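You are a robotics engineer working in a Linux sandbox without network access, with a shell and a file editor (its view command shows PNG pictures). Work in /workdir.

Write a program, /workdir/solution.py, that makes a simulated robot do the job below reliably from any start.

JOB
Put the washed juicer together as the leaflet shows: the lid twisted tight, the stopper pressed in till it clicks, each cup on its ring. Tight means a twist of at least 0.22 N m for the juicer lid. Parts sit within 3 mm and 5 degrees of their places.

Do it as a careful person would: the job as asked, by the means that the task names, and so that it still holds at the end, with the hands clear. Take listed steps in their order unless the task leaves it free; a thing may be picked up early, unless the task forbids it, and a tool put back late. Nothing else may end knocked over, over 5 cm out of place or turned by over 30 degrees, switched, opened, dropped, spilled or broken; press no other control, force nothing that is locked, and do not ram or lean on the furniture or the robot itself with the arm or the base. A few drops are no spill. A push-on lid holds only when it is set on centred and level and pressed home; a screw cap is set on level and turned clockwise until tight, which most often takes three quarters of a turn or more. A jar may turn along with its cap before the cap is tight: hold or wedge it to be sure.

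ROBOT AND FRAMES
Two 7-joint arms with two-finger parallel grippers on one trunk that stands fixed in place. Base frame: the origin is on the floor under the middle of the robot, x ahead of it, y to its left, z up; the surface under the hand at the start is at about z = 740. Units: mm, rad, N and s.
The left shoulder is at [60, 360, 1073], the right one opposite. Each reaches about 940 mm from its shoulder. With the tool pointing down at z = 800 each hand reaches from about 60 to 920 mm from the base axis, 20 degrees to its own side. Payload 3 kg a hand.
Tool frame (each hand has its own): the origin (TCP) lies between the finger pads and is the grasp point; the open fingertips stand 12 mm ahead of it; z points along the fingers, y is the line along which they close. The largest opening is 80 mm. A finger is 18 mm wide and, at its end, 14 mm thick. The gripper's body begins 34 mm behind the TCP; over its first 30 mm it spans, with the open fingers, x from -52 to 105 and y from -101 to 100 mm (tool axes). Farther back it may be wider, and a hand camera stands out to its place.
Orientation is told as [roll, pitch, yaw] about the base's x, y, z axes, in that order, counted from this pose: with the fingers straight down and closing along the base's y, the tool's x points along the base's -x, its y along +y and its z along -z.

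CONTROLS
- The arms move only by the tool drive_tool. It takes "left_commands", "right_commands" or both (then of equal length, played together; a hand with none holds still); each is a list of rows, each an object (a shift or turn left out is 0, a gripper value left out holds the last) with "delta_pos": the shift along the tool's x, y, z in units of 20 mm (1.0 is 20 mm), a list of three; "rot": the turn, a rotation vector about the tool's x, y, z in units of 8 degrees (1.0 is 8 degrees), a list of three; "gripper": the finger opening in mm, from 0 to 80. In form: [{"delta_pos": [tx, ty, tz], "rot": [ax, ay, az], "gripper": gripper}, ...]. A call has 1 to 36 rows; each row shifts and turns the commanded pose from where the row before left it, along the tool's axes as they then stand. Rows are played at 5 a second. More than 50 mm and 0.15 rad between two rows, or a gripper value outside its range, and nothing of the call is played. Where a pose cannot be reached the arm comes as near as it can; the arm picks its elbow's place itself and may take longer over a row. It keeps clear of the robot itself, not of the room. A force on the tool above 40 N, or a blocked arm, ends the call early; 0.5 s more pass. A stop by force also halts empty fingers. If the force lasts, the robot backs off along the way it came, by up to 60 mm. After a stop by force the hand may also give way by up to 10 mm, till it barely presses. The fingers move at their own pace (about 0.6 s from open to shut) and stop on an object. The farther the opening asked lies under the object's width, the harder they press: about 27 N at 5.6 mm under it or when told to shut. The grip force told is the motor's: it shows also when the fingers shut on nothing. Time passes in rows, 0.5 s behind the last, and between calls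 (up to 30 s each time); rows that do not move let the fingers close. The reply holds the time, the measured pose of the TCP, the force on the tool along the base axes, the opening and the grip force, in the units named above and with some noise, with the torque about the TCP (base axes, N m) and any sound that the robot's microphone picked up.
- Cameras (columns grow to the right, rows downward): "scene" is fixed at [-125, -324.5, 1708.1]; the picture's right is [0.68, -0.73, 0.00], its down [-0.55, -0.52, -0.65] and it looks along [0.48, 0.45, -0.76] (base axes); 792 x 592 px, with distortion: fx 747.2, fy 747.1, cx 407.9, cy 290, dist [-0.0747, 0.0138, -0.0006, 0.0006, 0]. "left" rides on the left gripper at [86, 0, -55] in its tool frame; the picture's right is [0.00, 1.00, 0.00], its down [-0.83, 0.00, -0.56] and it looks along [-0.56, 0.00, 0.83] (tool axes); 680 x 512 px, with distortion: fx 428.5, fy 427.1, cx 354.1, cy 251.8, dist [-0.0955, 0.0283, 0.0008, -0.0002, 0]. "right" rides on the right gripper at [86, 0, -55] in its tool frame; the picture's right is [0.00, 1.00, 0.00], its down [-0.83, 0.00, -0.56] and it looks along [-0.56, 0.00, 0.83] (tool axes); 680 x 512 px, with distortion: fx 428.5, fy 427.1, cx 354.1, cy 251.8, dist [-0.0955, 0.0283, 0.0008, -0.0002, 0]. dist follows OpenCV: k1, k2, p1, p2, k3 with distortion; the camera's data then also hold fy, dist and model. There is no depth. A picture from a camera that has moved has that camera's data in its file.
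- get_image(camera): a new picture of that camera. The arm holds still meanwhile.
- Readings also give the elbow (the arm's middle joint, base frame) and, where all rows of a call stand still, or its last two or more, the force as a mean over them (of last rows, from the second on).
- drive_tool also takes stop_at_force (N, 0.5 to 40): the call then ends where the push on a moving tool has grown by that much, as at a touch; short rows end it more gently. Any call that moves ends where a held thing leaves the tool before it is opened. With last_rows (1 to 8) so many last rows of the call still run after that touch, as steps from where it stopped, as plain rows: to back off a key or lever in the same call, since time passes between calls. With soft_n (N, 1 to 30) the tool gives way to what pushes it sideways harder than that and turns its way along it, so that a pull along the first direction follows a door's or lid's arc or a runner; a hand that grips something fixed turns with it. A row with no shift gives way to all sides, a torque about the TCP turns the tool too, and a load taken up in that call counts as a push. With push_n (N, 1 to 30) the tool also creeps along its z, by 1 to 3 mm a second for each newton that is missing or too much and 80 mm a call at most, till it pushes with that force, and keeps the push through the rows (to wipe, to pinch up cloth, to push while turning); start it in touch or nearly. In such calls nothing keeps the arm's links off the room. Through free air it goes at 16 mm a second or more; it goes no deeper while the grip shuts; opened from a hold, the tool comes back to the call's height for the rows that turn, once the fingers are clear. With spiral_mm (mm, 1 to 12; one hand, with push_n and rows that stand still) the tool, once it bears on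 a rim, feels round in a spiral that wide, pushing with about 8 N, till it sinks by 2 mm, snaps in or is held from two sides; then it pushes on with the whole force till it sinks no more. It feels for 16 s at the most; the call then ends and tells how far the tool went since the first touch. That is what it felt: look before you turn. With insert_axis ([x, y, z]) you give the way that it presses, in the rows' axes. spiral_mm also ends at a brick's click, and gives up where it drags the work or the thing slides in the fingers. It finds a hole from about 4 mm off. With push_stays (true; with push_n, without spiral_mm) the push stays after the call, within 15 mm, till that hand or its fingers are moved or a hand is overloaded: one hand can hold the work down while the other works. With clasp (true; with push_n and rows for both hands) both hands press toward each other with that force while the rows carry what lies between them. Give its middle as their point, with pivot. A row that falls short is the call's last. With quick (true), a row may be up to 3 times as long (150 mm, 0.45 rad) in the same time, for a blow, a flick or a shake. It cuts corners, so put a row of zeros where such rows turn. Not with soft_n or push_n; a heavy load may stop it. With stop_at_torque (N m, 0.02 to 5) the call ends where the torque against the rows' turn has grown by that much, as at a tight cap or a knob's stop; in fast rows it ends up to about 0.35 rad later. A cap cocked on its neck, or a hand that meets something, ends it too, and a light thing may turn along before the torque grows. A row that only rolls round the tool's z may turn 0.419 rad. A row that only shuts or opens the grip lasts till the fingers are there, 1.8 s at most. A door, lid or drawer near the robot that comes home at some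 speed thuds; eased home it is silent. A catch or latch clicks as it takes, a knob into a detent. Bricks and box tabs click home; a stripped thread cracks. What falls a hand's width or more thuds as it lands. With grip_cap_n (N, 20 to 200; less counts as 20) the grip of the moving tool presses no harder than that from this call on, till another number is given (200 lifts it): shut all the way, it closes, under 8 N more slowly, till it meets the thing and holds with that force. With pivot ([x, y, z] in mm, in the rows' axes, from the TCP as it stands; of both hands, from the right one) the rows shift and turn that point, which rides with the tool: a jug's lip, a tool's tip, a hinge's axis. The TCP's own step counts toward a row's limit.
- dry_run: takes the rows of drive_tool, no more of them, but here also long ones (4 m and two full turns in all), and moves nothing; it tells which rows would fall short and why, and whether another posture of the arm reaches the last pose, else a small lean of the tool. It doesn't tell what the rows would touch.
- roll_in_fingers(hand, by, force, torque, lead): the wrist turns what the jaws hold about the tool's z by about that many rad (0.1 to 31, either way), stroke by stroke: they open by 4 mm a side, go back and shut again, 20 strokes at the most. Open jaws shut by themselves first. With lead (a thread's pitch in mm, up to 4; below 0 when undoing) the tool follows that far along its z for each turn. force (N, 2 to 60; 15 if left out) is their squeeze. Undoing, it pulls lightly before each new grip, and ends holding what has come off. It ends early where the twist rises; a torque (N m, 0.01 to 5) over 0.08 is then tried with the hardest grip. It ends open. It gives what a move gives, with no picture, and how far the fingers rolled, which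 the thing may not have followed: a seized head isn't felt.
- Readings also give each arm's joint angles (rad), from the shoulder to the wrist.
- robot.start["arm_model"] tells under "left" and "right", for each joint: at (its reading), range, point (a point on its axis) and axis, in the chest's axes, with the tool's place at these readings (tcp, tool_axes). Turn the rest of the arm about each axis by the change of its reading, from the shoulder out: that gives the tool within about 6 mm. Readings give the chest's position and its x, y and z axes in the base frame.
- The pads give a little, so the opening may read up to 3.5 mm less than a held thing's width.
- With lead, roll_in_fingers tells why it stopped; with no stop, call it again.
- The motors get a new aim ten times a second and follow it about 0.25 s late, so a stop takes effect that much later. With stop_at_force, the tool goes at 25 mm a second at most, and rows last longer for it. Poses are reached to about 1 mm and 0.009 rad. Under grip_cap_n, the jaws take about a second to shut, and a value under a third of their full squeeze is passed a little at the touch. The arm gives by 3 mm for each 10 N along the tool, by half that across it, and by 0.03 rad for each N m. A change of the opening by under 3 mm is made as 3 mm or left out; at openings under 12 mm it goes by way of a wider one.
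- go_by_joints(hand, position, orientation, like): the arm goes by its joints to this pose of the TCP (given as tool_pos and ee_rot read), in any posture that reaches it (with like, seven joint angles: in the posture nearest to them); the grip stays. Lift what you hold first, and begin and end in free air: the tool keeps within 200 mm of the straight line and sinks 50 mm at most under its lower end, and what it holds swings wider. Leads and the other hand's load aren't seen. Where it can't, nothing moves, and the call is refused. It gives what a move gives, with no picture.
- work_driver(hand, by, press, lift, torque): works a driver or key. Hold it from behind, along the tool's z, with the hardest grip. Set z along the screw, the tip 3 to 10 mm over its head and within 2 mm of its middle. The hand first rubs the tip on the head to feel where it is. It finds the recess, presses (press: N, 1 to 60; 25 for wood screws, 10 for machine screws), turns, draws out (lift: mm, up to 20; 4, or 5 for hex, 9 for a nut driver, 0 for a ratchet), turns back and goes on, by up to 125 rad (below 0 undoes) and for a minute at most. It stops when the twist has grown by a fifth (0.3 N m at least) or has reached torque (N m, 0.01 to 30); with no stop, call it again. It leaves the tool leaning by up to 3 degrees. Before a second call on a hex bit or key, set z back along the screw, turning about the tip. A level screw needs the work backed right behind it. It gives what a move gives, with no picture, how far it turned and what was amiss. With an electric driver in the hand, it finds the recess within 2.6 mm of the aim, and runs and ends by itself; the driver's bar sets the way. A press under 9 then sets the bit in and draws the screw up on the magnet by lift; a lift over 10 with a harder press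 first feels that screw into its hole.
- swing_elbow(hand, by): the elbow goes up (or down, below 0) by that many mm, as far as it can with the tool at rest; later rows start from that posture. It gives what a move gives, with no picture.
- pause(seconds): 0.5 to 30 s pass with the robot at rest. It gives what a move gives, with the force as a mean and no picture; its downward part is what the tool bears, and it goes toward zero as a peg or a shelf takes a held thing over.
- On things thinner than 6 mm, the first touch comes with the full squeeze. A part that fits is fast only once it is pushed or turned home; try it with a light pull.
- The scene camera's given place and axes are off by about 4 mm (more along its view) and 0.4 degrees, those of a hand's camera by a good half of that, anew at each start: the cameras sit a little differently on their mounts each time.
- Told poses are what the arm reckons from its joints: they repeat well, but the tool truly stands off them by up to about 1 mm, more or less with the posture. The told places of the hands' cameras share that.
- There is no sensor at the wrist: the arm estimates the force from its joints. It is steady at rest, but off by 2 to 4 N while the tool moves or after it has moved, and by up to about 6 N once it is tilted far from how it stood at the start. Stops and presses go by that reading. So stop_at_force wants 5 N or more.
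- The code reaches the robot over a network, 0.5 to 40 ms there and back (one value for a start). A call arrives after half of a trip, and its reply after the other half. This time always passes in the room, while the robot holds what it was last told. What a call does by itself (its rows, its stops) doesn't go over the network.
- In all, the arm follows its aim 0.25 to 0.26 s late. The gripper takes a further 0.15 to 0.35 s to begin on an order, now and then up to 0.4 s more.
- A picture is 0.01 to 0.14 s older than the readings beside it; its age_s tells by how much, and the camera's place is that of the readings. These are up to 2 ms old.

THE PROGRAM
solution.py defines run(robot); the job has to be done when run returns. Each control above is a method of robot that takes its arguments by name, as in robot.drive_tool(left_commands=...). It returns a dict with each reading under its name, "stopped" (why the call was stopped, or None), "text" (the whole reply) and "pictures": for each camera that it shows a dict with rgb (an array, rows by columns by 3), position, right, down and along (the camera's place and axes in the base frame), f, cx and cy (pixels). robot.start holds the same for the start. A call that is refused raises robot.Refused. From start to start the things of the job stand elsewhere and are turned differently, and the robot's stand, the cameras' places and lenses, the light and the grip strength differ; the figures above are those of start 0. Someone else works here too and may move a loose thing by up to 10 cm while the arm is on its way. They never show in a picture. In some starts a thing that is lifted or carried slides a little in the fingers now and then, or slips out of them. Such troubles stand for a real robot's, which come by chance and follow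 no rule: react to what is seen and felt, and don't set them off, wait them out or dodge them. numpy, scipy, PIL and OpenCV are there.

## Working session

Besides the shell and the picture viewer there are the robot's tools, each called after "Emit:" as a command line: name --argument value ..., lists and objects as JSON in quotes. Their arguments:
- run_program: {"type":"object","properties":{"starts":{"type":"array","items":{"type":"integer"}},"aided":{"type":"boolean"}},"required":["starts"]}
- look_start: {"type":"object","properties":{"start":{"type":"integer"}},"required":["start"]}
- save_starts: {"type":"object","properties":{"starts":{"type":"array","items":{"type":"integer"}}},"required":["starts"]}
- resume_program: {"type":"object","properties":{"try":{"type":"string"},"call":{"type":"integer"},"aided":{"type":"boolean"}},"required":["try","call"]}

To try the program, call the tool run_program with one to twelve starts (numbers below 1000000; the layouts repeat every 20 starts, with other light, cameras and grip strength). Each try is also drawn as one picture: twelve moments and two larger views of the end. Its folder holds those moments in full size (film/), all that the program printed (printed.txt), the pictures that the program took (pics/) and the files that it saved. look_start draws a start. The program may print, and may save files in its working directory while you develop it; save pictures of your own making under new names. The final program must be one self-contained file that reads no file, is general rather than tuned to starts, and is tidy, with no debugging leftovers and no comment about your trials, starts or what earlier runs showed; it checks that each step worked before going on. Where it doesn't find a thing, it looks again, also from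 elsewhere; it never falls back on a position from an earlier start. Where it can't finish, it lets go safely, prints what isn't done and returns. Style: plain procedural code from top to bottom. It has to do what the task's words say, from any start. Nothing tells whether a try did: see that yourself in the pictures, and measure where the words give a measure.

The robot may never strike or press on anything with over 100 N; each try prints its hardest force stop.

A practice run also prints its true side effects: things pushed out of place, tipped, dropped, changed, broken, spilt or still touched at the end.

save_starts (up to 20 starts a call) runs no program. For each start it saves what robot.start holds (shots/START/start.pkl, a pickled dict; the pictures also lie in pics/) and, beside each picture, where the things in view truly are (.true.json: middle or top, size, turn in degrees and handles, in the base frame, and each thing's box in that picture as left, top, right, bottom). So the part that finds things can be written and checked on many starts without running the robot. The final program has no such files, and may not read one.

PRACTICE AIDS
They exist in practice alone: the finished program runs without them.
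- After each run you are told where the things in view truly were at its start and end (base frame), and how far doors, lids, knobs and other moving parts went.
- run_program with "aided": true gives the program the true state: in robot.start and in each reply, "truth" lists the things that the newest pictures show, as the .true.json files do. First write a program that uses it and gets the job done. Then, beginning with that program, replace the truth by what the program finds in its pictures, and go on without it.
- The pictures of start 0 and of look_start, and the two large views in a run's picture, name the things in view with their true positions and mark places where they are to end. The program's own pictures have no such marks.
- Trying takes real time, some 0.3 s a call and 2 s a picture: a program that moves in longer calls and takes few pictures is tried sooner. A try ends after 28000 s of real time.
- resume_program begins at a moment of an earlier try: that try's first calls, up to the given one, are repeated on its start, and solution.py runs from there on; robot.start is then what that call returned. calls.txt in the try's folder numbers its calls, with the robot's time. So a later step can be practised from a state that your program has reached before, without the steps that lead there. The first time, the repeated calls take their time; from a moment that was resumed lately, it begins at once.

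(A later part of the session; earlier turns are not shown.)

```bash
cd /workdir; cat src/c_*.py src/d_*.py
```

```text
# ---------------------------------------------------------------- pictures

LENS = frame([86, 0, -55], np.array([[0, 1, 0], [-0.8273, 0, -0.5618], [-0.5618, 0, 0.8273]]).T)
SECTORS = 8
COLOURS = ('red', 'orange', 'yellow', 'brown', 'tan', 'white', 'light', 'dark', 'plain')


def colour_maps(rgb):
    """One map for each of COLOURS, from a picture in which the lit table has the value 1."""
    hue, sat, value = cv2.split(cv2.cvtColor(rgb, cv2.COLOR_RGB2HSV))
    hue, shade = (hue + 60) % 360 - 60, min(np.median(value[:350]), 1)
    maps = dict(red=(abs(hue) < 11) & (sat > 0.3), orange=(abs(hue - 25) < 10) & (sat > 0.62),
                yellow=(abs(hue - 50) < 12) & (sat > 0.5), brown=(abs(hue - 19) < 8) & (sat > 0.28) & (value < 1.3),
                tan=(abs(hue - 31) < 7) & (abs(sat - 0.45) < 0.18), white=(sat < 0.28) & (value > 1.1 * shade),
                light=(sat < 0.25) & (value > 0.9 * shade), dark=(sat < 0.35) & (value < 0.78),
                plain=(sat < 0.2) & (value > 0.55 * shade) & (value < 1.25))
    return np.stack([maps[colour] for colour in COLOURS])


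def find_edges(rgb):
    """Edge points to a fraction of a pixel and, for each sector of direction, a map of the nearest one."""
    dx, dy = cv2.Sobel(rgb, cv2.CV_32F, 1, 0), cv2.Sobel(rgb, cv2.CV_32F, 0, 1)
    xx, yy, xy = (dx * dx).mean(2), (dy * dy).mean(2), (dx * dy).mean(2)
    angle = 0.5 * np.arctan2(2 * xy, xx - yy)
    size = np.sqrt((xx + yy + np.hypot(xx - yy, 2 * xy)) / 2)
    noise = max(np.median(size), 2.0)
    slopes = [(8 * size * f(angle)).astype(np.int16) for f in (np.cos, np.sin)]
    rows, cols = np.nonzero(cv2.Canny(*slopes, 8 * 1.7 * noise, 8 * 3.3 * noise, L2gradient=True))
    points, angle = np.stack([cols, rows], 1).astype(np.float32), angle[rows, cols]
    normal = np.stack([np.cos(angle), np.sin(angle)], 1)
    a, b, c = [map_coordinates(size, (points + k * normal).T[::-1], order=1, mode='nearest') for k in (-1, 0, 1)]
    points += normal * np.clip(0.5 * (a - c) / np.minimum(a - 2 * b + c, -1e-3), -0.7, 0.7)[:, None]
    nearest = np.zeros((SECTORS, *size.shape), np.uint16)
    for sector in range(SECTORS):
        chosen = np.nonzero(abs(wrap(angle - sector * np.pi / SECTORS, np.pi)) < 20 * DEG)[0]
        if len(chosen):
            others = np.ones(size.shape, np.uint8)
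            others[rows[chosen], cols[chosen]] = 0
            labels = cv2.distanceTransformWithLabels(others, cv2.DIST_L2, 5, labelType=cv2.DIST_LABEL_PIXEL)[1]
            nearest[sector] = chosen[labels - 1]
    return np.vstack([points, [[-99, -99]]]).astype(np.float32), nearest


def make_view(picture, hand, tool, opening):
    lens = np.array([[picture['f'], 0, picture['cx']], [0, picture['fy'], picture['cy']], [0, 0, 1]])
    maps = cv2.initUndistortRectifyMap(lens, np.array(picture['dist']), None, lens, picture['rgb'].shape[1::-1], cv2.CV_32F)
    rgb = cv2.GaussianBlur(cv2.remap(picture['rgb'].astype(np.float32), *maps, cv2.INTER_CUBIC, None, cv2.BORDER_REPLICATE), (0, 0), 0.8)
    points, nearest = find_edges(rgb)
    greys = state.setdefault('greys', {}).setdefault(hand, [])
    greys.append(np.median(rgb[:350], (0, 1)))
    fingers = [('finger', tool @ upright([0, side * opening / 2, 0], (1 - side) * np.pi / 2)) for side in (1, -1)]
    return dict(hand=hand, tool=tool, lens=lens, size=np.array(rgb.shape[1::-1]), points=points, nearest=nearest,
                colours=colour_maps(np.maximum(rgb, 0) / np.median(greys[:8], 0)), fingers=fingers)


def camera_of(view):
    return view['tool'] @ LENS @ mount.get(view['hand'], np.eye(4))


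def project(view, points):
    """The pixels of points in the base frame, and their depths."""
    seen = local(camera_of(view), points) @ view['lens'].T
    return seen[..., :2] / np.maximum(seen[..., 2:], 1e-3), seen[..., 2]


def in_picture(view, pixels):
    return ((pixels > 3) & (pixels < view['size'] - 4)).all(-1)


def cell(view, pixels):
    """Row and column of the pixels."""
    index = np.clip(pixels + 0.5, 0, view['size'] - 1).astype(np.intp)
    return index[..., 1], index[..., 0]


def sector_of(normals):
    return np.round(np.arctan2(normals[..., 1], normals[..., 0]) * SECTORS / np.pi).astype(np.intp) % SECTORS


def normals_of(view, points, tangents):
    along = unit(project(view, points + 0.1 * tangents)[0] - project(view, points)[0])
    return along[..., ::-1] * [-1, 1]


def in_sight(view, points, scene):
    """Which points lie in the picture with nothing of the scene, a list of (name, place), before them."""
    eye = camera_of(view)[:3, 3]
    free = in_picture(view, project(view, points)[0])
    rays, length = unit(eye - points), np.linalg.norm(eye - points, axis=1)
    for name, place in scene + view['fingers']:
        middle, reach = carry(place, SHAPES[name]['middle']), SHAPES[name]['reach']
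        closest = ((middle - points) * rays).sum(1)
        chord = np.sqrt(np.maximum(reach ** 2 - ((middle - points) ** 2).sum(1) + closest ** 2, 0))
        first, last = np.maximum(closest - chord, 1.5), np.minimum(closest + chord, length)
        hit = np.nonzero(free & (last > first))[0]
        if len(hit):
            steps = first[hit, None] + (last - first)[hit, None] * np.linspace(0, 1, 64) ** 1.3
            path = local(place, points[hit, None] + steps[..., None] * rays[hit, None])
            free[hit] = gap(name, path.astype(np.float32), True).min(1) > (1.0 if name == 'finger' else -0.3)
    return free


def edges_from(eye, name, place):
    """The edges of a thing as seen from the eye: points and tangents in the base frame."""
    eye, model = local(place, eye), SHAPES[name]
    edges = [model['edges']]
    cones = [(*s['low'], s['z'][0], *s['high'], s['z'][1], s['x']) for s in model['solids'] if 'x' in s]
    for r0, z0, r1, z1, x in cones if tilt_of(place) > FALLEN else model['flanks']:
        cosine = (r0 + (r1 - r0) / (z1 - z0) * (eye[2] - z0)) / max(np.hypot(eye[0] - x, eye[1]), 1e-6)
        for side in (1, -1) if abs(cosine) < 0.9 else ():
            out = heading(np.arctan2(eye[1], eye[0] - x) + side * np.arccos(cosine))
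            edges.append(line(r0 * out + [x, 0, z0], r1 * out + [x, 0, z1]))
    edges = np.vstack(edges)
    return carry(place, edges[:, :3]), edges[:, 3:] @ place[:3, :3].T


def paint_of(name, place):
    """The colours of a thing, each with its points in the base frame."""
    paint, skin = SHAPES[name]['paint'], SHAPES[name]['skin']
    if tilt_of(place) > FALLEN and len(paint) == 1:
        paint = [(paint[0][0], 0.93 * skin[::len(skin) // 150 + 1] + 0.07 * SHAPES[name]['middle'])]
    return [(COLOURS.index(colour), carry(place, spots)) for colour, spots in paint]


def pixel_rates(view, points, pivot):
    """How the pixels of points change with each of the six parts of a twist about the pivot."""
    moves = [0.1 * axis + 0 * points for axis in np.eye(3)] + [np.cross(1e-3 * axis, points - pivot) for axis in np.eye(3)]
    rates = np.stack([project(view, points + move)[0] - project(view, points)[0] for move in moves], -1)
    return rates / np.repeat([0.1, 1e-3], 3)


def expected(view, group, others, pivot):
    """What the view should show of a group of things: its edges and its coloured points."""
    eye = camera_of(view)[:3, 3]
    points, tangents = map(np.vstack, zip(*[edges_from(eye, *thing) for thing in group]))
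    paint = [entry for thing in group for entry in paint_of(*thing)]
    colours = np.concatenate([np.full(len(spots), colour) for colour, spots in paint])
    spots = np.vstack([spots for _, spots in paint])
    free = in_sight(view, np.vstack([points, spots]), group + others)
    edge_free, spot_free = free[:len(points)], free[len(points):]
    points, spots = points[edge_free], spots[spot_free]
    pixels, depth = project(view, points)
    normals = normals_of(view, points, tangents[edge_free])
    return dict(view=view, pixels=pixels, normals=normals, sectors=sector_of(normals), rates=pixel_rates(view, points, pivot),
                slack=np.hypot(0.8, 0.25 * view['lens'][0, 0] / depth), colours=colours[spot_free],
                spots=project(view, spots)[0], spot_rates=pixel_rates(view, spots, pivot))


def misses(model, twists):
    """For each twist: the way from each expected edge point to the nearest edge, across it and in all."""
    view = model['view']
    pixels = model['pixels'] + np.tensordot(twists, model['rates'], (1, 2))
    way = view['points'][view['nearest'][(model['sectors'], *cell(view, pixels))]] - pixels
    across = (way * model['normals']).sum(-1)
    return across, np.maximum(abs(across), np.linalg.norm(way, axis=-1) - 1.0)


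def freedom(shift, turn, axes=np.eye(3)):
    """Twists, as columns, that are one standard deviation of a place along and about the given axes."""
    spread = np.kron(np.eye(2), axes) * np.concatenate([shift, np.array(turn) * DEG])
    return spread[:, spread.any(0)]


def fit(views, group, others, spread, pivot=None, starts=120):
    """Moves a group of things as one body, within the spread, till its edges lie on those of the views.
    Gives the motion, the shares of its edges and colours that the views bear out, and the edges' count."""
    pivot = group[0][1][:3, 3] if pivot is None else pivot
    motion, best, size = np.eye(4), np.zeros(spread.shape[1]), spread.shape[1]
    for scatter, widths in ((1.2, (4, 3, 2, 1.5, 1, 1)), (0.25, (2, 1.5, 1, 1, 1))):
        moved = [(name, motion @ place) for name, place in group]
        models = [expected(view, moved, others, carry(motion, pivot)) for view in views]
        models = [model for model in models if len(model['pixels']) > 5]
        count = sum(len(model['pixels']) for model in models)
        if not models:
            return dict(motion=motion, edges=0.0, colour=0.0, count=0, models=[])
        weight = min(0.5, 8 / count ** 0.5)
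        tries = scatter * rng.standard_normal((starts if scatter > 1 else starts // 4, size))
        tries[0] = 0
        for width in widths:
            normal, pull = np.eye(size), -(best + tries)
            for model in models:
                rates = np.einsum('ni,nij->nj', model['normals'], model['rates']) @ spread
                across, apart = misses(model, tries @ spread.T)
                slack = width * model['slack']
                trust = weight * np.exp(-0.5 * (apart / slack) ** 2) / model['slack'] ** 2
                normal = normal + (trust @ (rates[:, :, None] * rates[:, None]).reshape(len(rates), -1)).reshape(-1, size, size)
                pull = pull + (trust * across) @ rates
            tries = tries + np.linalg.solve(normal, pull[..., None])[..., 0]
        twists = tries @ spread.T
        edges = sum(np.exp(-0.5 * (misses(m, twists)[1] / m['slack']) ** 2).sum(1) for m in models)
        colour = sum(m['view']['colours'][(m['colours'], *cell(m['view'], m['spots'] + np.tensordot(twists, m['spot_rates'], (1, 2))))].sum(1)
                     for m in models)
        k = np.argmax(weight * (edges + 0.3 * colour) - 0.5 * ((best + tries) ** 2).sum(1))
        best, motion = best + tries[k], shifted(twists[k], carry(motion, pivot)) @ motion
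    spots = sum(len(model['spots']) for model in models)
    return dict(motion=motion, edges=edges[k] / count, colour=(colour[k] + 0.5) / (spots + 1), count=count,
                models=models, twist=twists[k])


# ---------------------------------------------------------------- finding things

GRID = 2.0


def scene(*without):
    """All known things but the named ones, as a list of (name, place)."""
    return [(name, place) for name, place in where.items() if name not in without]


def on_table(name, shift=3.0, turn=3.0):
    return freedom([shift, shift, 0.5], [0, 0, turn if SHAPES[name]['period'] else 0])


def open_pixels(view, blockers):
    """A map of the pixels that are not covered by the fingers or the given things."""
    covered = np.zeros(view['size'][::-1], np.uint8)
    for name, place in blockers + view['fingers']:
        skin = SHAPES[name]['skin']
        pixels, depth = project(view, carry(place, skin[skin[:, 2] > 8] if name == 'motor' else skin))
        if (depth > 20).any():
            cv2.fillConvexPoly(covered, cv2.convexHull(pixels[depth > 20].astype(np.int32)), 1)
    return covered == 0


def layer(views, masks, xs, ys, z, slack):
    """How well the views together show, over a level plane, an edge of each direction and each colour."""
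    grid = np.stack([*np.meshgrid(xs, ys, indexing='ij'), np.full((len(xs), len(ys)), z)], -1).reshape(-1, 3)
    total, count = np.zeros((SECTORS + len(COLOURS), len(grid)), np.float32), np.full(len(grid), 0.3, np.float32)
    for view, mask in zip(views, masks):
        pixels, depth = project(view, grid)
        seen = np.nonzero(in_picture(view, pixels) & mask[cell(view, pixels)])[0]
        pixels, reach = pixels[seen].astype(np.float32), slack * view['lens'][0, 0] / depth[seen]
        index = cell(view, pixels)
        steps = [project(view, grid[seen] + axis)[0] - pixels for axis in np.eye(3)[:2]]
        for sector in range(SECTORS):
            along = steps[0] * np.cos(sector * np.pi / SECTORS) + steps[1] * np.sin(sector * np.pi / SECTORS)
            way = view['points'][view['nearest'][(sector_of(along[:, ::-1] * [-1, 1]), *index)]] - pixels
            total[sector, seen] += np.exp(-0.5 * np.minimum((way ** 2).sum(1) / reach ** 2, 50))
        total[SECTORS:, seen] += view['colours'][:, index[0], index[1]]
        count[seen] += 1
    return (total / count).reshape(-1, len(xs), len(ys))


def guesses(views, name, low, high, blockers, slack=1.5, number=5):
    """The likeliest places of a thing that stands on the table between the corners low and high."""
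    model, margin = SHAPES[name], int(SHAPES[name]['radius'] / GRID) + 16
    xs, ys = [np.arange(low[i] - margin * GRID, high[i] + margin * GRID, GRID) for i in (0, 1)]
    masks = [open_pixels(view, blockers) for view in views]
    marks = model['marks'][::len(model['marks']) // 90 + 1]
    paint = [(SECTORS + COLOURS.index(colour), spots[::len(spots) // 15 + 1]) for colour, spots in model['paint']]
    heights = {round(z) for points in [marks] + [spots for _, spots in paint] for z in points[:, 2]}
    layers = {z: layer(views, masks, xs, ys, TABLE + z, slack) for z in heights}

    def mean(kinds, points):
        cells = np.round(points[:, :2] / GRID).astype(int) + margin
        return sum(layers[round(z)][kind, i:i + len(xs) - 2 * margin, j:j + len(ys) - 2 * margin]
                   for kind, (i, j), z in zip(kinds, cells, points[:, 2])) / len(points)

    yaws = np.arange(0, model['period'] or 1e-3, min(2.5 * slack / model['radius'], 0.2))
    score, best_yaw = 0.0, 0.0
    for yaw in yaws:
        turn = upright([0, 0, 0], yaw)
        kinds = sector_of(carry(turn, marks[:, 3:]))
        value = mean(kinds, carry(turn, marks[:, :3]))
        for kind, spots in paint:
            value = value * (0.25 + mean([kind] * len(spots), carry(turn, spots)))
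        score, best_yaw = np.maximum(score, value), np.where(value > score, yaw, best_yaw)
    grid = np.stack(np.meshgrid(xs[margin:-margin], ys[margin:-margin], [TABLE], indexing='ij'), -1)[:, :, 0]
    for other, place in scene(name):
        if place[2, 3] < TABLE + 3:
            score[gap(other, local(place, grid + 3 * UP)) < 3] = 0
            score[np.linalg.norm(grid - place[:3, 3], axis=-1) < 25] = 0
    found = []
    for _ in range(number):
        k = np.unravel_index(score.argmax(), score.shape)
        found.append(upright(grid[k], best_yaw[k]))
        score[np.linalg.norm(grid - grid[k], axis=-1) < 8] = 0
    return found


def merit(result):
    return result['edges'] * (0.3 + 0.7 * result['colour']) * result['count'] / (result['count'] + 10)


def search(views, name, low, high, slack=1.5):
    """The best place for a thing on the table, and how well the views bear it out."""
    blockers = [thing for thing in scene(name) if thing[0] in ('motor', 'leaflet')]
    best = (0.0, None)
    for place in guesses(views, name, low, high, blockers, slack):
        near = [view for view in views if in_picture(view, project(view, carry(place, SHAPES[name]['skin']))[0]).any()]
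        result = fit(near, [(name, place)], scene(name), on_table(name, 2 * slack, 2.0), starts=40)
        if merit(result) > best[0]:
            best = (merit(result), result['motion'] @ place)
    return best


def leeway(name, place, shift, turn):
    """How far the place of a thing that stands or lies somewhere may be off."""
    return on_table(name, shift, turn) if tilt_of(place) < 2 * DEG else freedom([shift, shift, 1.0], [2, 2, turn])


def odd_spots(views, name, low, high, number=4):
    """Points on the table at which the views show edges and the colour of a thing, and no known thing stands."""
    model = SHAPES[name]
    xs, ys = [np.arange(low[i], high[i], 4.0) for i in (0, 1)]
    shown = layer(views, [open_pixels(view, scene(name)) for view in views], xs, ys, TABLE + 0.7 * model['radius'], 3.0)
    edges, colour = [cv2.GaussianBlur(part, (0, 0), model['reach'] / 8)
                     for part in (shown[:SECTORS].mean(0), shown[SECTORS + COLOURS.index(model['paint'][-1][0])])]
    score, grid = edges * (0.1 + colour), np.stack(np.meshgrid(xs, ys, [TABLE], indexing='ij'), -1)[:, :, 0]
    spots = []
    while len(spots) < number and score.max() > 0:
        spots.append(grid[np.unravel_index(score.argmax(), score.shape)])
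        score[np.linalg.norm(grid - spots[-1], axis=-1) < 0.7 * model['reach']] = 0
    return spots


def search_fallen(views, name, spots):
    """The best place for a thing that has fallen near one of the spots, on to the table or on to the
    plate of the motor, and how well the views bear it out."""
    model, found = SHAPES[name], [(0.0, None)]
    for spot in spots:
        on_plate = gap('motor', local(where['motor'], spot + 3 * UP)) < 0
        spot = spot + 6 * UP * on_plate
        near = [view for view in views if in_picture(view, project(view, spot + 10 * UP)[0])][:5]
        for rest in model['rests'] + [(0, 0)] * int(on_plate):
            lying = laid_down(name, Rotation.from_rotvec(np.array([*rest, 0]) * DEG).as_matrix())
            turns = model['period'] or rest[1] % 180
            spread, trials = freedom([model['reach'] / 4] * 2 + [1.0], [0, 0, 8 * bool(turns)]), []
            for yaw in np.arange(0, 360 if turns else 1, 20) * DEG:
                place = upright(spot, yaw) @ lying
                result = fit(near, [(name, place)], scene(name), spread, spot, starts=48)
                trials.append((merit(result), result['motion'] @ place))
            for _, place in sorted(trials, key=lambda trial: -trial[0])[:2]:
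                result = fit(near, [(name, place)], scene(name), leeway(name, place, 3, 4), carry(place, model['middle']))
                found.append((merit(result), result['motion'] @ place))
    return max(found, key=lambda entry: entry[0])


def calibrate(views, names):
    """Adjusts the mounts of the cameras and the places of the things till all views agree."""
    size = 12 + 3 * len(names)
    normal = np.diag(np.concatenate([np.tile([2.0] * 3 + [0.005] * 3, 2), np.tile([5, 5, 0.1], len(names))]) ** -2.0)
    pull = np.zeros(size)
    for h, hand in enumerate(HANDS):
        so_far = mount.get(hand, np.eye(4))
        pull[6 * h:6 * h + 6] = -np.diag(normal)[:6] * np.append(so_far[:3, 3], Rotation.from_matrix(so_far[:3, :3]).as_rotvec())
    sightings = []
    for view in views:
        camera, h = camera_of(view), HANDS.index(view['hand'])
        for n, name in enumerate(names):
            place = where[name]
            result = fit([view], [(name, place)], scene(name), freedom([2.5, 2.5, 1.5], [0, 0, bool(SHAPES[name]['period'])]), starts=40)
            if result['edges'] < 0.4 or result['count'] < 0.3 * len(SHAPES[name]['marks']):
                continue
            model = result['models'][0]
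            apart = misses(model, result['twist'][None])[1][0]
            rates = np.einsum('ni,nij->nj', model['normals'], model['rates'])
            known = (rates.T * np.exp(-0.5 * (apart / model['slack']) ** 2) / model['slack'] ** 2) @ rates * 0.3
            parts = [0, 1, 2, 5]
            spread = np.linalg.inv(known[np.ix_(parts, parts)] + np.diag([1e-3, 1e-3, 1e-3, 1.0]))
            weight = np.linalg.inv(spread + np.diag([0.3, 0.3, 0.5, 0.003]) ** 2)
            effect = np.zeros((6, size))
            effect[:3, 6 * h:6 * h + 3] = effect[3:, 6 * h + 3:6 * h + 6] = -camera[:3, :3]
            effect[:3, 6 * h + 3:6 * h + 6] = -np.cross(camera[:3, :3].T, place[:3, 3] - camera[:3, 3]).T
            effect[[0, 1, 5], 12 + 3 * n + np.arange(3)] = 1
            seen = np.append((result['motion'] @ place - place)[:3, 3], yaw_of(result['motion']))
            sightings.append((effect[parts], weight, seen))
    step = np.zeros(size)
    for tolerance in (1e4, 30, 10, 10):
        trust = [1 / (1 + (seen - a @ step) @ w @ (seen - a @ step) / tolerance) for a, w, seen in sightings]
        step = np.linalg.solve(normal + sum(t * a.T @ w @ a for t, (a, w, _) in zip(trust, sightings)),
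                               pull + sum(t * a.T @ w @ seen for t, (a, w, seen) in zip(trust, sightings)))
    for h, hand in enumerate(HANDS):
        mount[hand] = mount.get(hand, np.eye(4)) @ shifted(step[6 * h:6 * h + 6], np.zeros(3))
    for name, (x, y, yaw) in zip(names, step[12:].reshape(-1, 3)):
        where[name] = upright([*where[name][:2, 3] + [x, y], TABLE], yaw_of(where[name]) + yaw)
    return np.array([seen - a @ step for a, w, seen in sightings])
```

```bash
cd /workdir; cat src/e_*.py 
```

```text
# ---------------------------------------------------------------- arms

SIDE = {'left': 1, 'right': -1}
OTHER = {'left': 'right', 'right': 'left'}
PARKED = {hand: np.array([480, 360 * SIDE[hand], 1260, 0, 0, 0.0]) for hand in HANDS}
JOINT_LOW = np.array([-2.7, -1.6, -1.0, 0.2, -2.7, 0.12, -3.5])
JOINT_HIGH = np.array([2.7, 1.6, 1.0, 3.02, 2.7, 3.0, 1.93])


def posture(hand, poses):
    """Joint angles, wrist and elbow for poses of a hand, with the elbow up, and the arm's stretch."""
    side, axes = SIDE[hand], tool_axes(poses.reshape(-1, 6)).reshape(*poses.shape[:-1], 3, 3)
    shoulder, z = np.array([60, 360 * side, 1073.0]), axes[..., 2]
    upper, fore = np.hypot(316, 82.5), np.hypot(384, 82.5)

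    def angle(a, b, about):
        return np.arctan2((np.cross(a, b) * about).sum(-1), (a * b).sum(-1))

    def swung(by):
        return np.sin(by)[..., None] * out + np.cos(by)[..., None] * UP

    flange = poses[..., :3] - 207 * z
    along = unit((flange - shoulder) * [1, 1, 0]) - 0.5 * UP
    for _ in range(8):
        offset = unit(along - (along * z).sum(-1, keepdims=True) * z)
        wrist = flange - 88 * offset
        stretch, out = np.linalg.norm(wrist - shoulder, axis=-1), unit((wrist - shoulder) * [1, 1, 0])
        dip = np.arccos((wrist - shoulder)[..., 2] / stretch)
        rise = dip - np.arccos(np.clip((upper ** 2 + stretch ** 2 - fore ** 2) / (2 * upper * stretch), -1, 1))
        fall = dip + np.arccos(np.clip((fore ** 2 + stretch ** 2 - upper ** 2) / (2 * fore * stretch), -1, 1))
        fall += np.arctan2(82.5, 384)
        along = swung(fall)
    lean = rise - np.arctan2(82.5, 316)
    joints = np.stack([-side * np.arctan2(out[..., 1], out[..., 0]), lean, 0 * lean, fall - lean,
                       -side * angle(np.cross(UP, out), unit(np.cross(along, z)), along),
                       np.arccos(np.clip((along * z).sum(-1), -1, 1)),
                       wrap(np.pi / 4 - side * angle(offset, -axes[..., 0], z)) - np.pi / 4], -1)
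    return joints, wrist, shoulder + upper * swung(rise), stretch


def strain(hand, poses):
    """A cost for poses that are near the end of the arm's range; infinite beyond it."""
    joints, _, _, stretch = posture(hand, poses)
    room = np.minimum(joints - JOINT_LOW, JOINT_HIGH - joints).min(-1)
    cost = 0.03 * np.maximum(stretch - 640, 0) ** 2 + 600 * np.maximum(0.35 - room, 0) ** 2
    return np.where((room > 0) & (stretch < 712), cost, np.inf)


def unwound(hand, poses):
    """The same poses with the yaw counted within the range of the wrist."""
    poses = np.array(poses, float)
    middle = np.arctan2(poses[..., 1] - 360 * SIDE[hand], poses[..., 0] - 60) - SIDE[hand] * np.pi / 4
    poses[..., 5] = middle + wrap(poses[..., 5] - middle)
    return poses


def moved(pose, offset):
    return pose + np.append(offset, [0, 0, 0])


def pose_from(hand, tools):
    angles = Rotation.from_matrix(tools[..., :3, :3] @ TOOL_DOWN).as_euler('xyz')
    return unwound(hand, np.concatenate([tools[..., :3, 3], angles], -1))


def act(control, **arguments):
    reply = getattr(state['robot'], control)(**arguments)
    if 'left_tool_pos' in reply:
        state['readings'] = reply
        state['snapped'] |= 'heard: snap' in reply['text']
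    return reply


def reading(hand, name):
    return state['readings'][hand + '_' + name]


def pose_of(hand):
    return unwound(hand, [*reading(hand, 'tool_pos'), *reading(hand, 'ee_rot')])


def between(a, b, step, turn):
    count = int(max(np.linalg.norm((b - a)[:3]) / step, np.linalg.norm((b - a)[3:]) / turn)) + 1
    return np.linspace(a, b, count + 1)


def rows_through(hand, poses, step=40.0, turn=0.13):
    """Rows that lead from where the hand is through the poses, with a halt at each corner."""
    rows, last = [], pose_of(hand)
    for pose in poses:
        way = between(last, pose, step, turn)
        axes = tool_axes(way)
        rows += [{}] if rows else []
        for i in range(len(way) - 1):
            rows.append({'delta_pos': ((way[i + 1] - way[i])[:3] @ axes[i] / 20).tolist(),
                         'rot': (Rotation.from_matrix(axes[i].T @ axes[i + 1]).as_rotvec() / (8 * DEG)).tolist()})
        last = pose
    return rows


def move(hand, *poses, step=40.0, turn=0.13, **options):
    """Moves through the poses in straight lines; gives the last reply."""
    rows = rows_through(hand, poses, step, turn)
    for first in range(0, len(rows), 36):
        reply = act('drive_tool', **{hand + '_commands': rows[first:first + 36]}, **options)
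        if reply['stopped'] or 'out of reach' in reply['text']:
            break
    return reply


def feel(hand, pose, step=5.0, force=6.0):
    """Moves slowly toward a pose till something is touched; gives the way that is left. As the force
    reading is noisy, a stop counts as a touch only if a second push gets no farther."""
    left = np.inf
    for _ in range(5):
        stopped = move(hand, pose, step=step, stop_at_force=force)['stopped']
        before, left = left, np.linalg.norm((pose - pose_of(hand))[:3])
        if not stopped or left < 4.5 or before - left < 1.5:
            break
    check_hold(hand)
    return left


def nudge(hand, up):
    """Raises the aim of the hand, or lowers it; against something that gives a steady push."""
    return act('drive_tool', **{hand + '_commands': rows_through(hand, [moved(pose_of(hand), up * UP)], 15) + [{}]})


def check_hold(hand):
    """Makes sure that the load of a hand is still in it. A weak grip is read again after a while."""
    def empty():
        return reading(hand, 'grip_width') < 1.2 or reading(hand, 'finger_force') < 1.5

    if hand in held and empty() and act('pause', seconds=1.5) and empty():
        name, inside = held.pop(hand)
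        state['lost'][name] = (tool_frame(pose_of(hand)) @ inside)[:3, 3]
        raise Trouble('the %s is not in the %s hand' % (name, hand))


def set_grip(hand, opening):
    if abs(reading(hand, 'grip_width') - opening) > 1:
        act('drive_tool', **{hand + '_commands': [{'gripper': float(opening)}]})


def look(hand):
    picture = act('get_image', camera=hand)['pictures'][hand]
    return make_view(picture, hand, tool_frame(pose_of(hand)), reading(hand, 'grip_width'))


# ---------------------------------------------------------------- keeping clear

def hand_balls(opening):
    """Balls that enclose the hand, as rows of x, y, z and radius in the tool frame."""
    parts = [(x, side * (opening / 2 + y), z, r) for side in (1, -1) for out, z, y, r in
             ((6.5, 9, 7, 3), (3, 5, 7, 7), (3, -2, 7, 7), (3, -9, 8, 8), (3, -17, 11, 10), (3, -26, 14, 12)) for x in (-out, out)]
    parts += [(x, y, -46, 12) for x in (-10, 10) for y in np.linspace(-91, 91, 13)]
    parts += [(0, y, -78, 33) for y in np.linspace(-73, 73, 5)]
    parts += [(-38, 0, -60, 20), (86, -5, -66, 19), (86, 5, -66, 19), (55, 0, -82, 14), (0, -60, -127, 36),
              (0, 0, -135, 50), (0, 0, -175, 54), (0, 0, -207, 64)]
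    return np.array(parts, float)


def balls(hand, poses, opening, load=None):
    """Centres and radii of balls that enclose the hand, its forearm and its load, a (name, place in the tool)."""
    parts = hand_balls(opening)
    if load:
        skin = SHAPES[load[0]]['skin']
        parts = np.vstack([parts, [(*point, 2) for point in carry(load[1], skin[::len(skin) // 90 + 1])]])
    _, wrist, elbow, _ = posture(hand, poses)
    arm = wrist[:, None] + np.linspace(0, 1, 6)[:, None] * (elbow - wrist)[:, None]
    centres = poses[:, None, :3] + np.einsum('pij,bj->pbi', tool_axes(poses), parts[:, :3])
    return np.concatenate([centres, arm], 1), np.append(parts[:, 3], [64] * 6)


def clearance(hand, poses, opening, things, other, load=None):
    """For each pose: the room to the table, the other arm and each thing, and how far the hand
    sticks out of the area in which the things were found, beyond which there may be walls."""
    centres, radii = balls(hand, poses, opening, load)
    theirs, their_radii = balls(OTHER[hand], other[None], 80)
    mine, large = radii > 15, their_radii > 15
    apart = np.linalg.norm(centres[:, mine, None] - theirs[0, large], axis=-1) - radii[mine, None] - their_radii[large]
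    room = [(centres[..., 2] - radii).min(1) - TABLE, apart.min((1, 2)) - 10]
    for name, place in things:
        points = local(place, centres)
        gaps = np.linalg.norm(points - SHAPES[name]['middle'], axis=-1) - SHAPES[name]['reach']
        near = gaps < radii + 30
        gaps[near] = gap(name, points[near])
        room.append((gaps - radii).min(1))
    left, right, back = state['area']
    beyond = np.maximum.reduce([centres[..., 1] - left, right - centres[..., 1], centres[..., 0] - back]) + radii
    return np.stack(room, 1), np.maximum(beyond.max(1), 0)


def smooth(hand, poses):
    """Whether the arm can follow each row of poses without a leap of its joints."""
    leaps = abs(np.diff(posture(hand, poses)[0], axis=-2)).max((-1, -2))
    return np.isfinite(strain(hand, poses[..., 1:, :])).all(-1) & (leaps < 0.6)


def routes(hand, goal):
    """Clear ways to a pose, each up or down, across, and up or down, the best first. A hand that leans
    may straighten on the way. Those that come near the other arm or stick out of the work area are
    left till last."""
    start = pose_of(hand)
    around = (reading(hand, 'grip_width'), scene(), pose_of(OTHER[hand]), held.get(hand))
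    ends, stuck_out = clearance(hand, np.array([start, goal]), *around)
    hubs = [(start + goal)[:2] / 2, [480, 200 * SIDE[hand]], [0.5 * min(start[0], goal[0]) + 180, (start + goal)[1] / 2]]
    choices, doubtful = [], []
    for z in [start[2], goal[2], *np.arange(min(start[2], goal[2], 980) + 20, 1200, 30)]:
        for lean in (1, 0) if abs(np.append(start[3:5], goal[3:5])).max() > 20 * DEG else [1]:
            a, b = [np.array([*pose[:2], z, *pose[3:5] * lean, pose[5]]) for pose in (start, goal)]
            bends = [[a, np.append(hub, a[2:]), np.append(hub, last[2:]), last]
                     for hub in hubs for last in (b, moved(b, max(goal[2] - z, 0) * UP))]
            for way in [[a, b]] + bends:
                length = sum(np.linalg.norm((q - p)[:3]) for p, q in zip([start, *way], [*way, goal]))
                choices.append((length + 0.2 * abs(z - 1020) + 40 * len(way) - 100 * lean, way))
    for _, way in sorted(choices, key=lambda choice: choice[0]):
        legs = [between(start, way[0], 15, 0.12), np.vstack([between(p, q, 15, 0.12) for p, q in zip(way, way[1:])]),
                between(way[-1], goal, 15, 0.12)]
        poses = np.vstack(legs)
        if not smooth(hand, poses[np.isfinite(strain(hand, poses)).argmax():]):
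            continue
        room, beyond = clearance(hand, poses, *around)
        first, last = [np.minimum(end, 2) - 1.5 + np.minimum(25 * abs(leg - pose)[:, 3:].max(1, keepdims=True), 11)
                       for end, leg, pose in zip(ends, legs[::2], (start, goal))]
        across = np.tile(np.append(110, np.full(room.shape[1] - 1, 12)), (len(legs[1]), 1))
        short = (np.vstack([first, across, last]) - room).max(0)
        doubt = max(short[1], beyond.max() - stuck_out.max() - 8)
        corners = [start, *way, goal]
        corners = [q for p, q in zip(corners, corners[1:]) if abs(q - p).max() > 1e-6] or [goal]
        if np.delete(short, 1).max() <= 0:
            if doubt <= 0:
                yield corners
            elif doubt < 60:
                doubtful.append((doubt, corners))
    yield from [corners for _, corners in sorted(doubtful, key=lambda entry: entry[0])]


def in_reach(hand, poses):
    rows = [row for row in rows_through(hand, poses, 150, 0.5) if row]
    return 'fall short' not in state['robot'].dry_run(**{hand + '_commands': rows[:36]})['text']


def raise_elbow(hand):
    """The elbow wanders as the arm moves; far from the top it could meet a wall."""
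    if np.linalg.norm(reading(hand, 'elbow') - posture(hand, pose_of(hand))[2]) > 60:
        act('swing_elbow', hand=hand, by=300)


def travel(hand, goal):
    """Takes a hand to a pose by a clear way."""
    goal = unwound(hand, goal)
    for _, way in zip(range(12), routes(hand, goal)):
        if in_reach(hand, way):
            for leg in [way[:-1], way[-1:]] if len(way) > 1 and way[-2][2] > goal[2] + 60 else [way]:
                raise_elbow(hand)
                stopped = move(hand, *leg)['stopped']
                check_hold(hand)
                if stopped or np.linalg.norm((pose_of(hand) - leg[-1])[:3]) > 12:
                    raise Trouble('the %s hand was stopped on its way' % hand)
            return raise_elbow(hand)
    raise Trouble('no clear way for the %s hand' % hand)


def park(hand):
    if abs(pose_of(hand) - PARKED[hand]).max() > 5:
        travel(hand, PARKED[hand])
```

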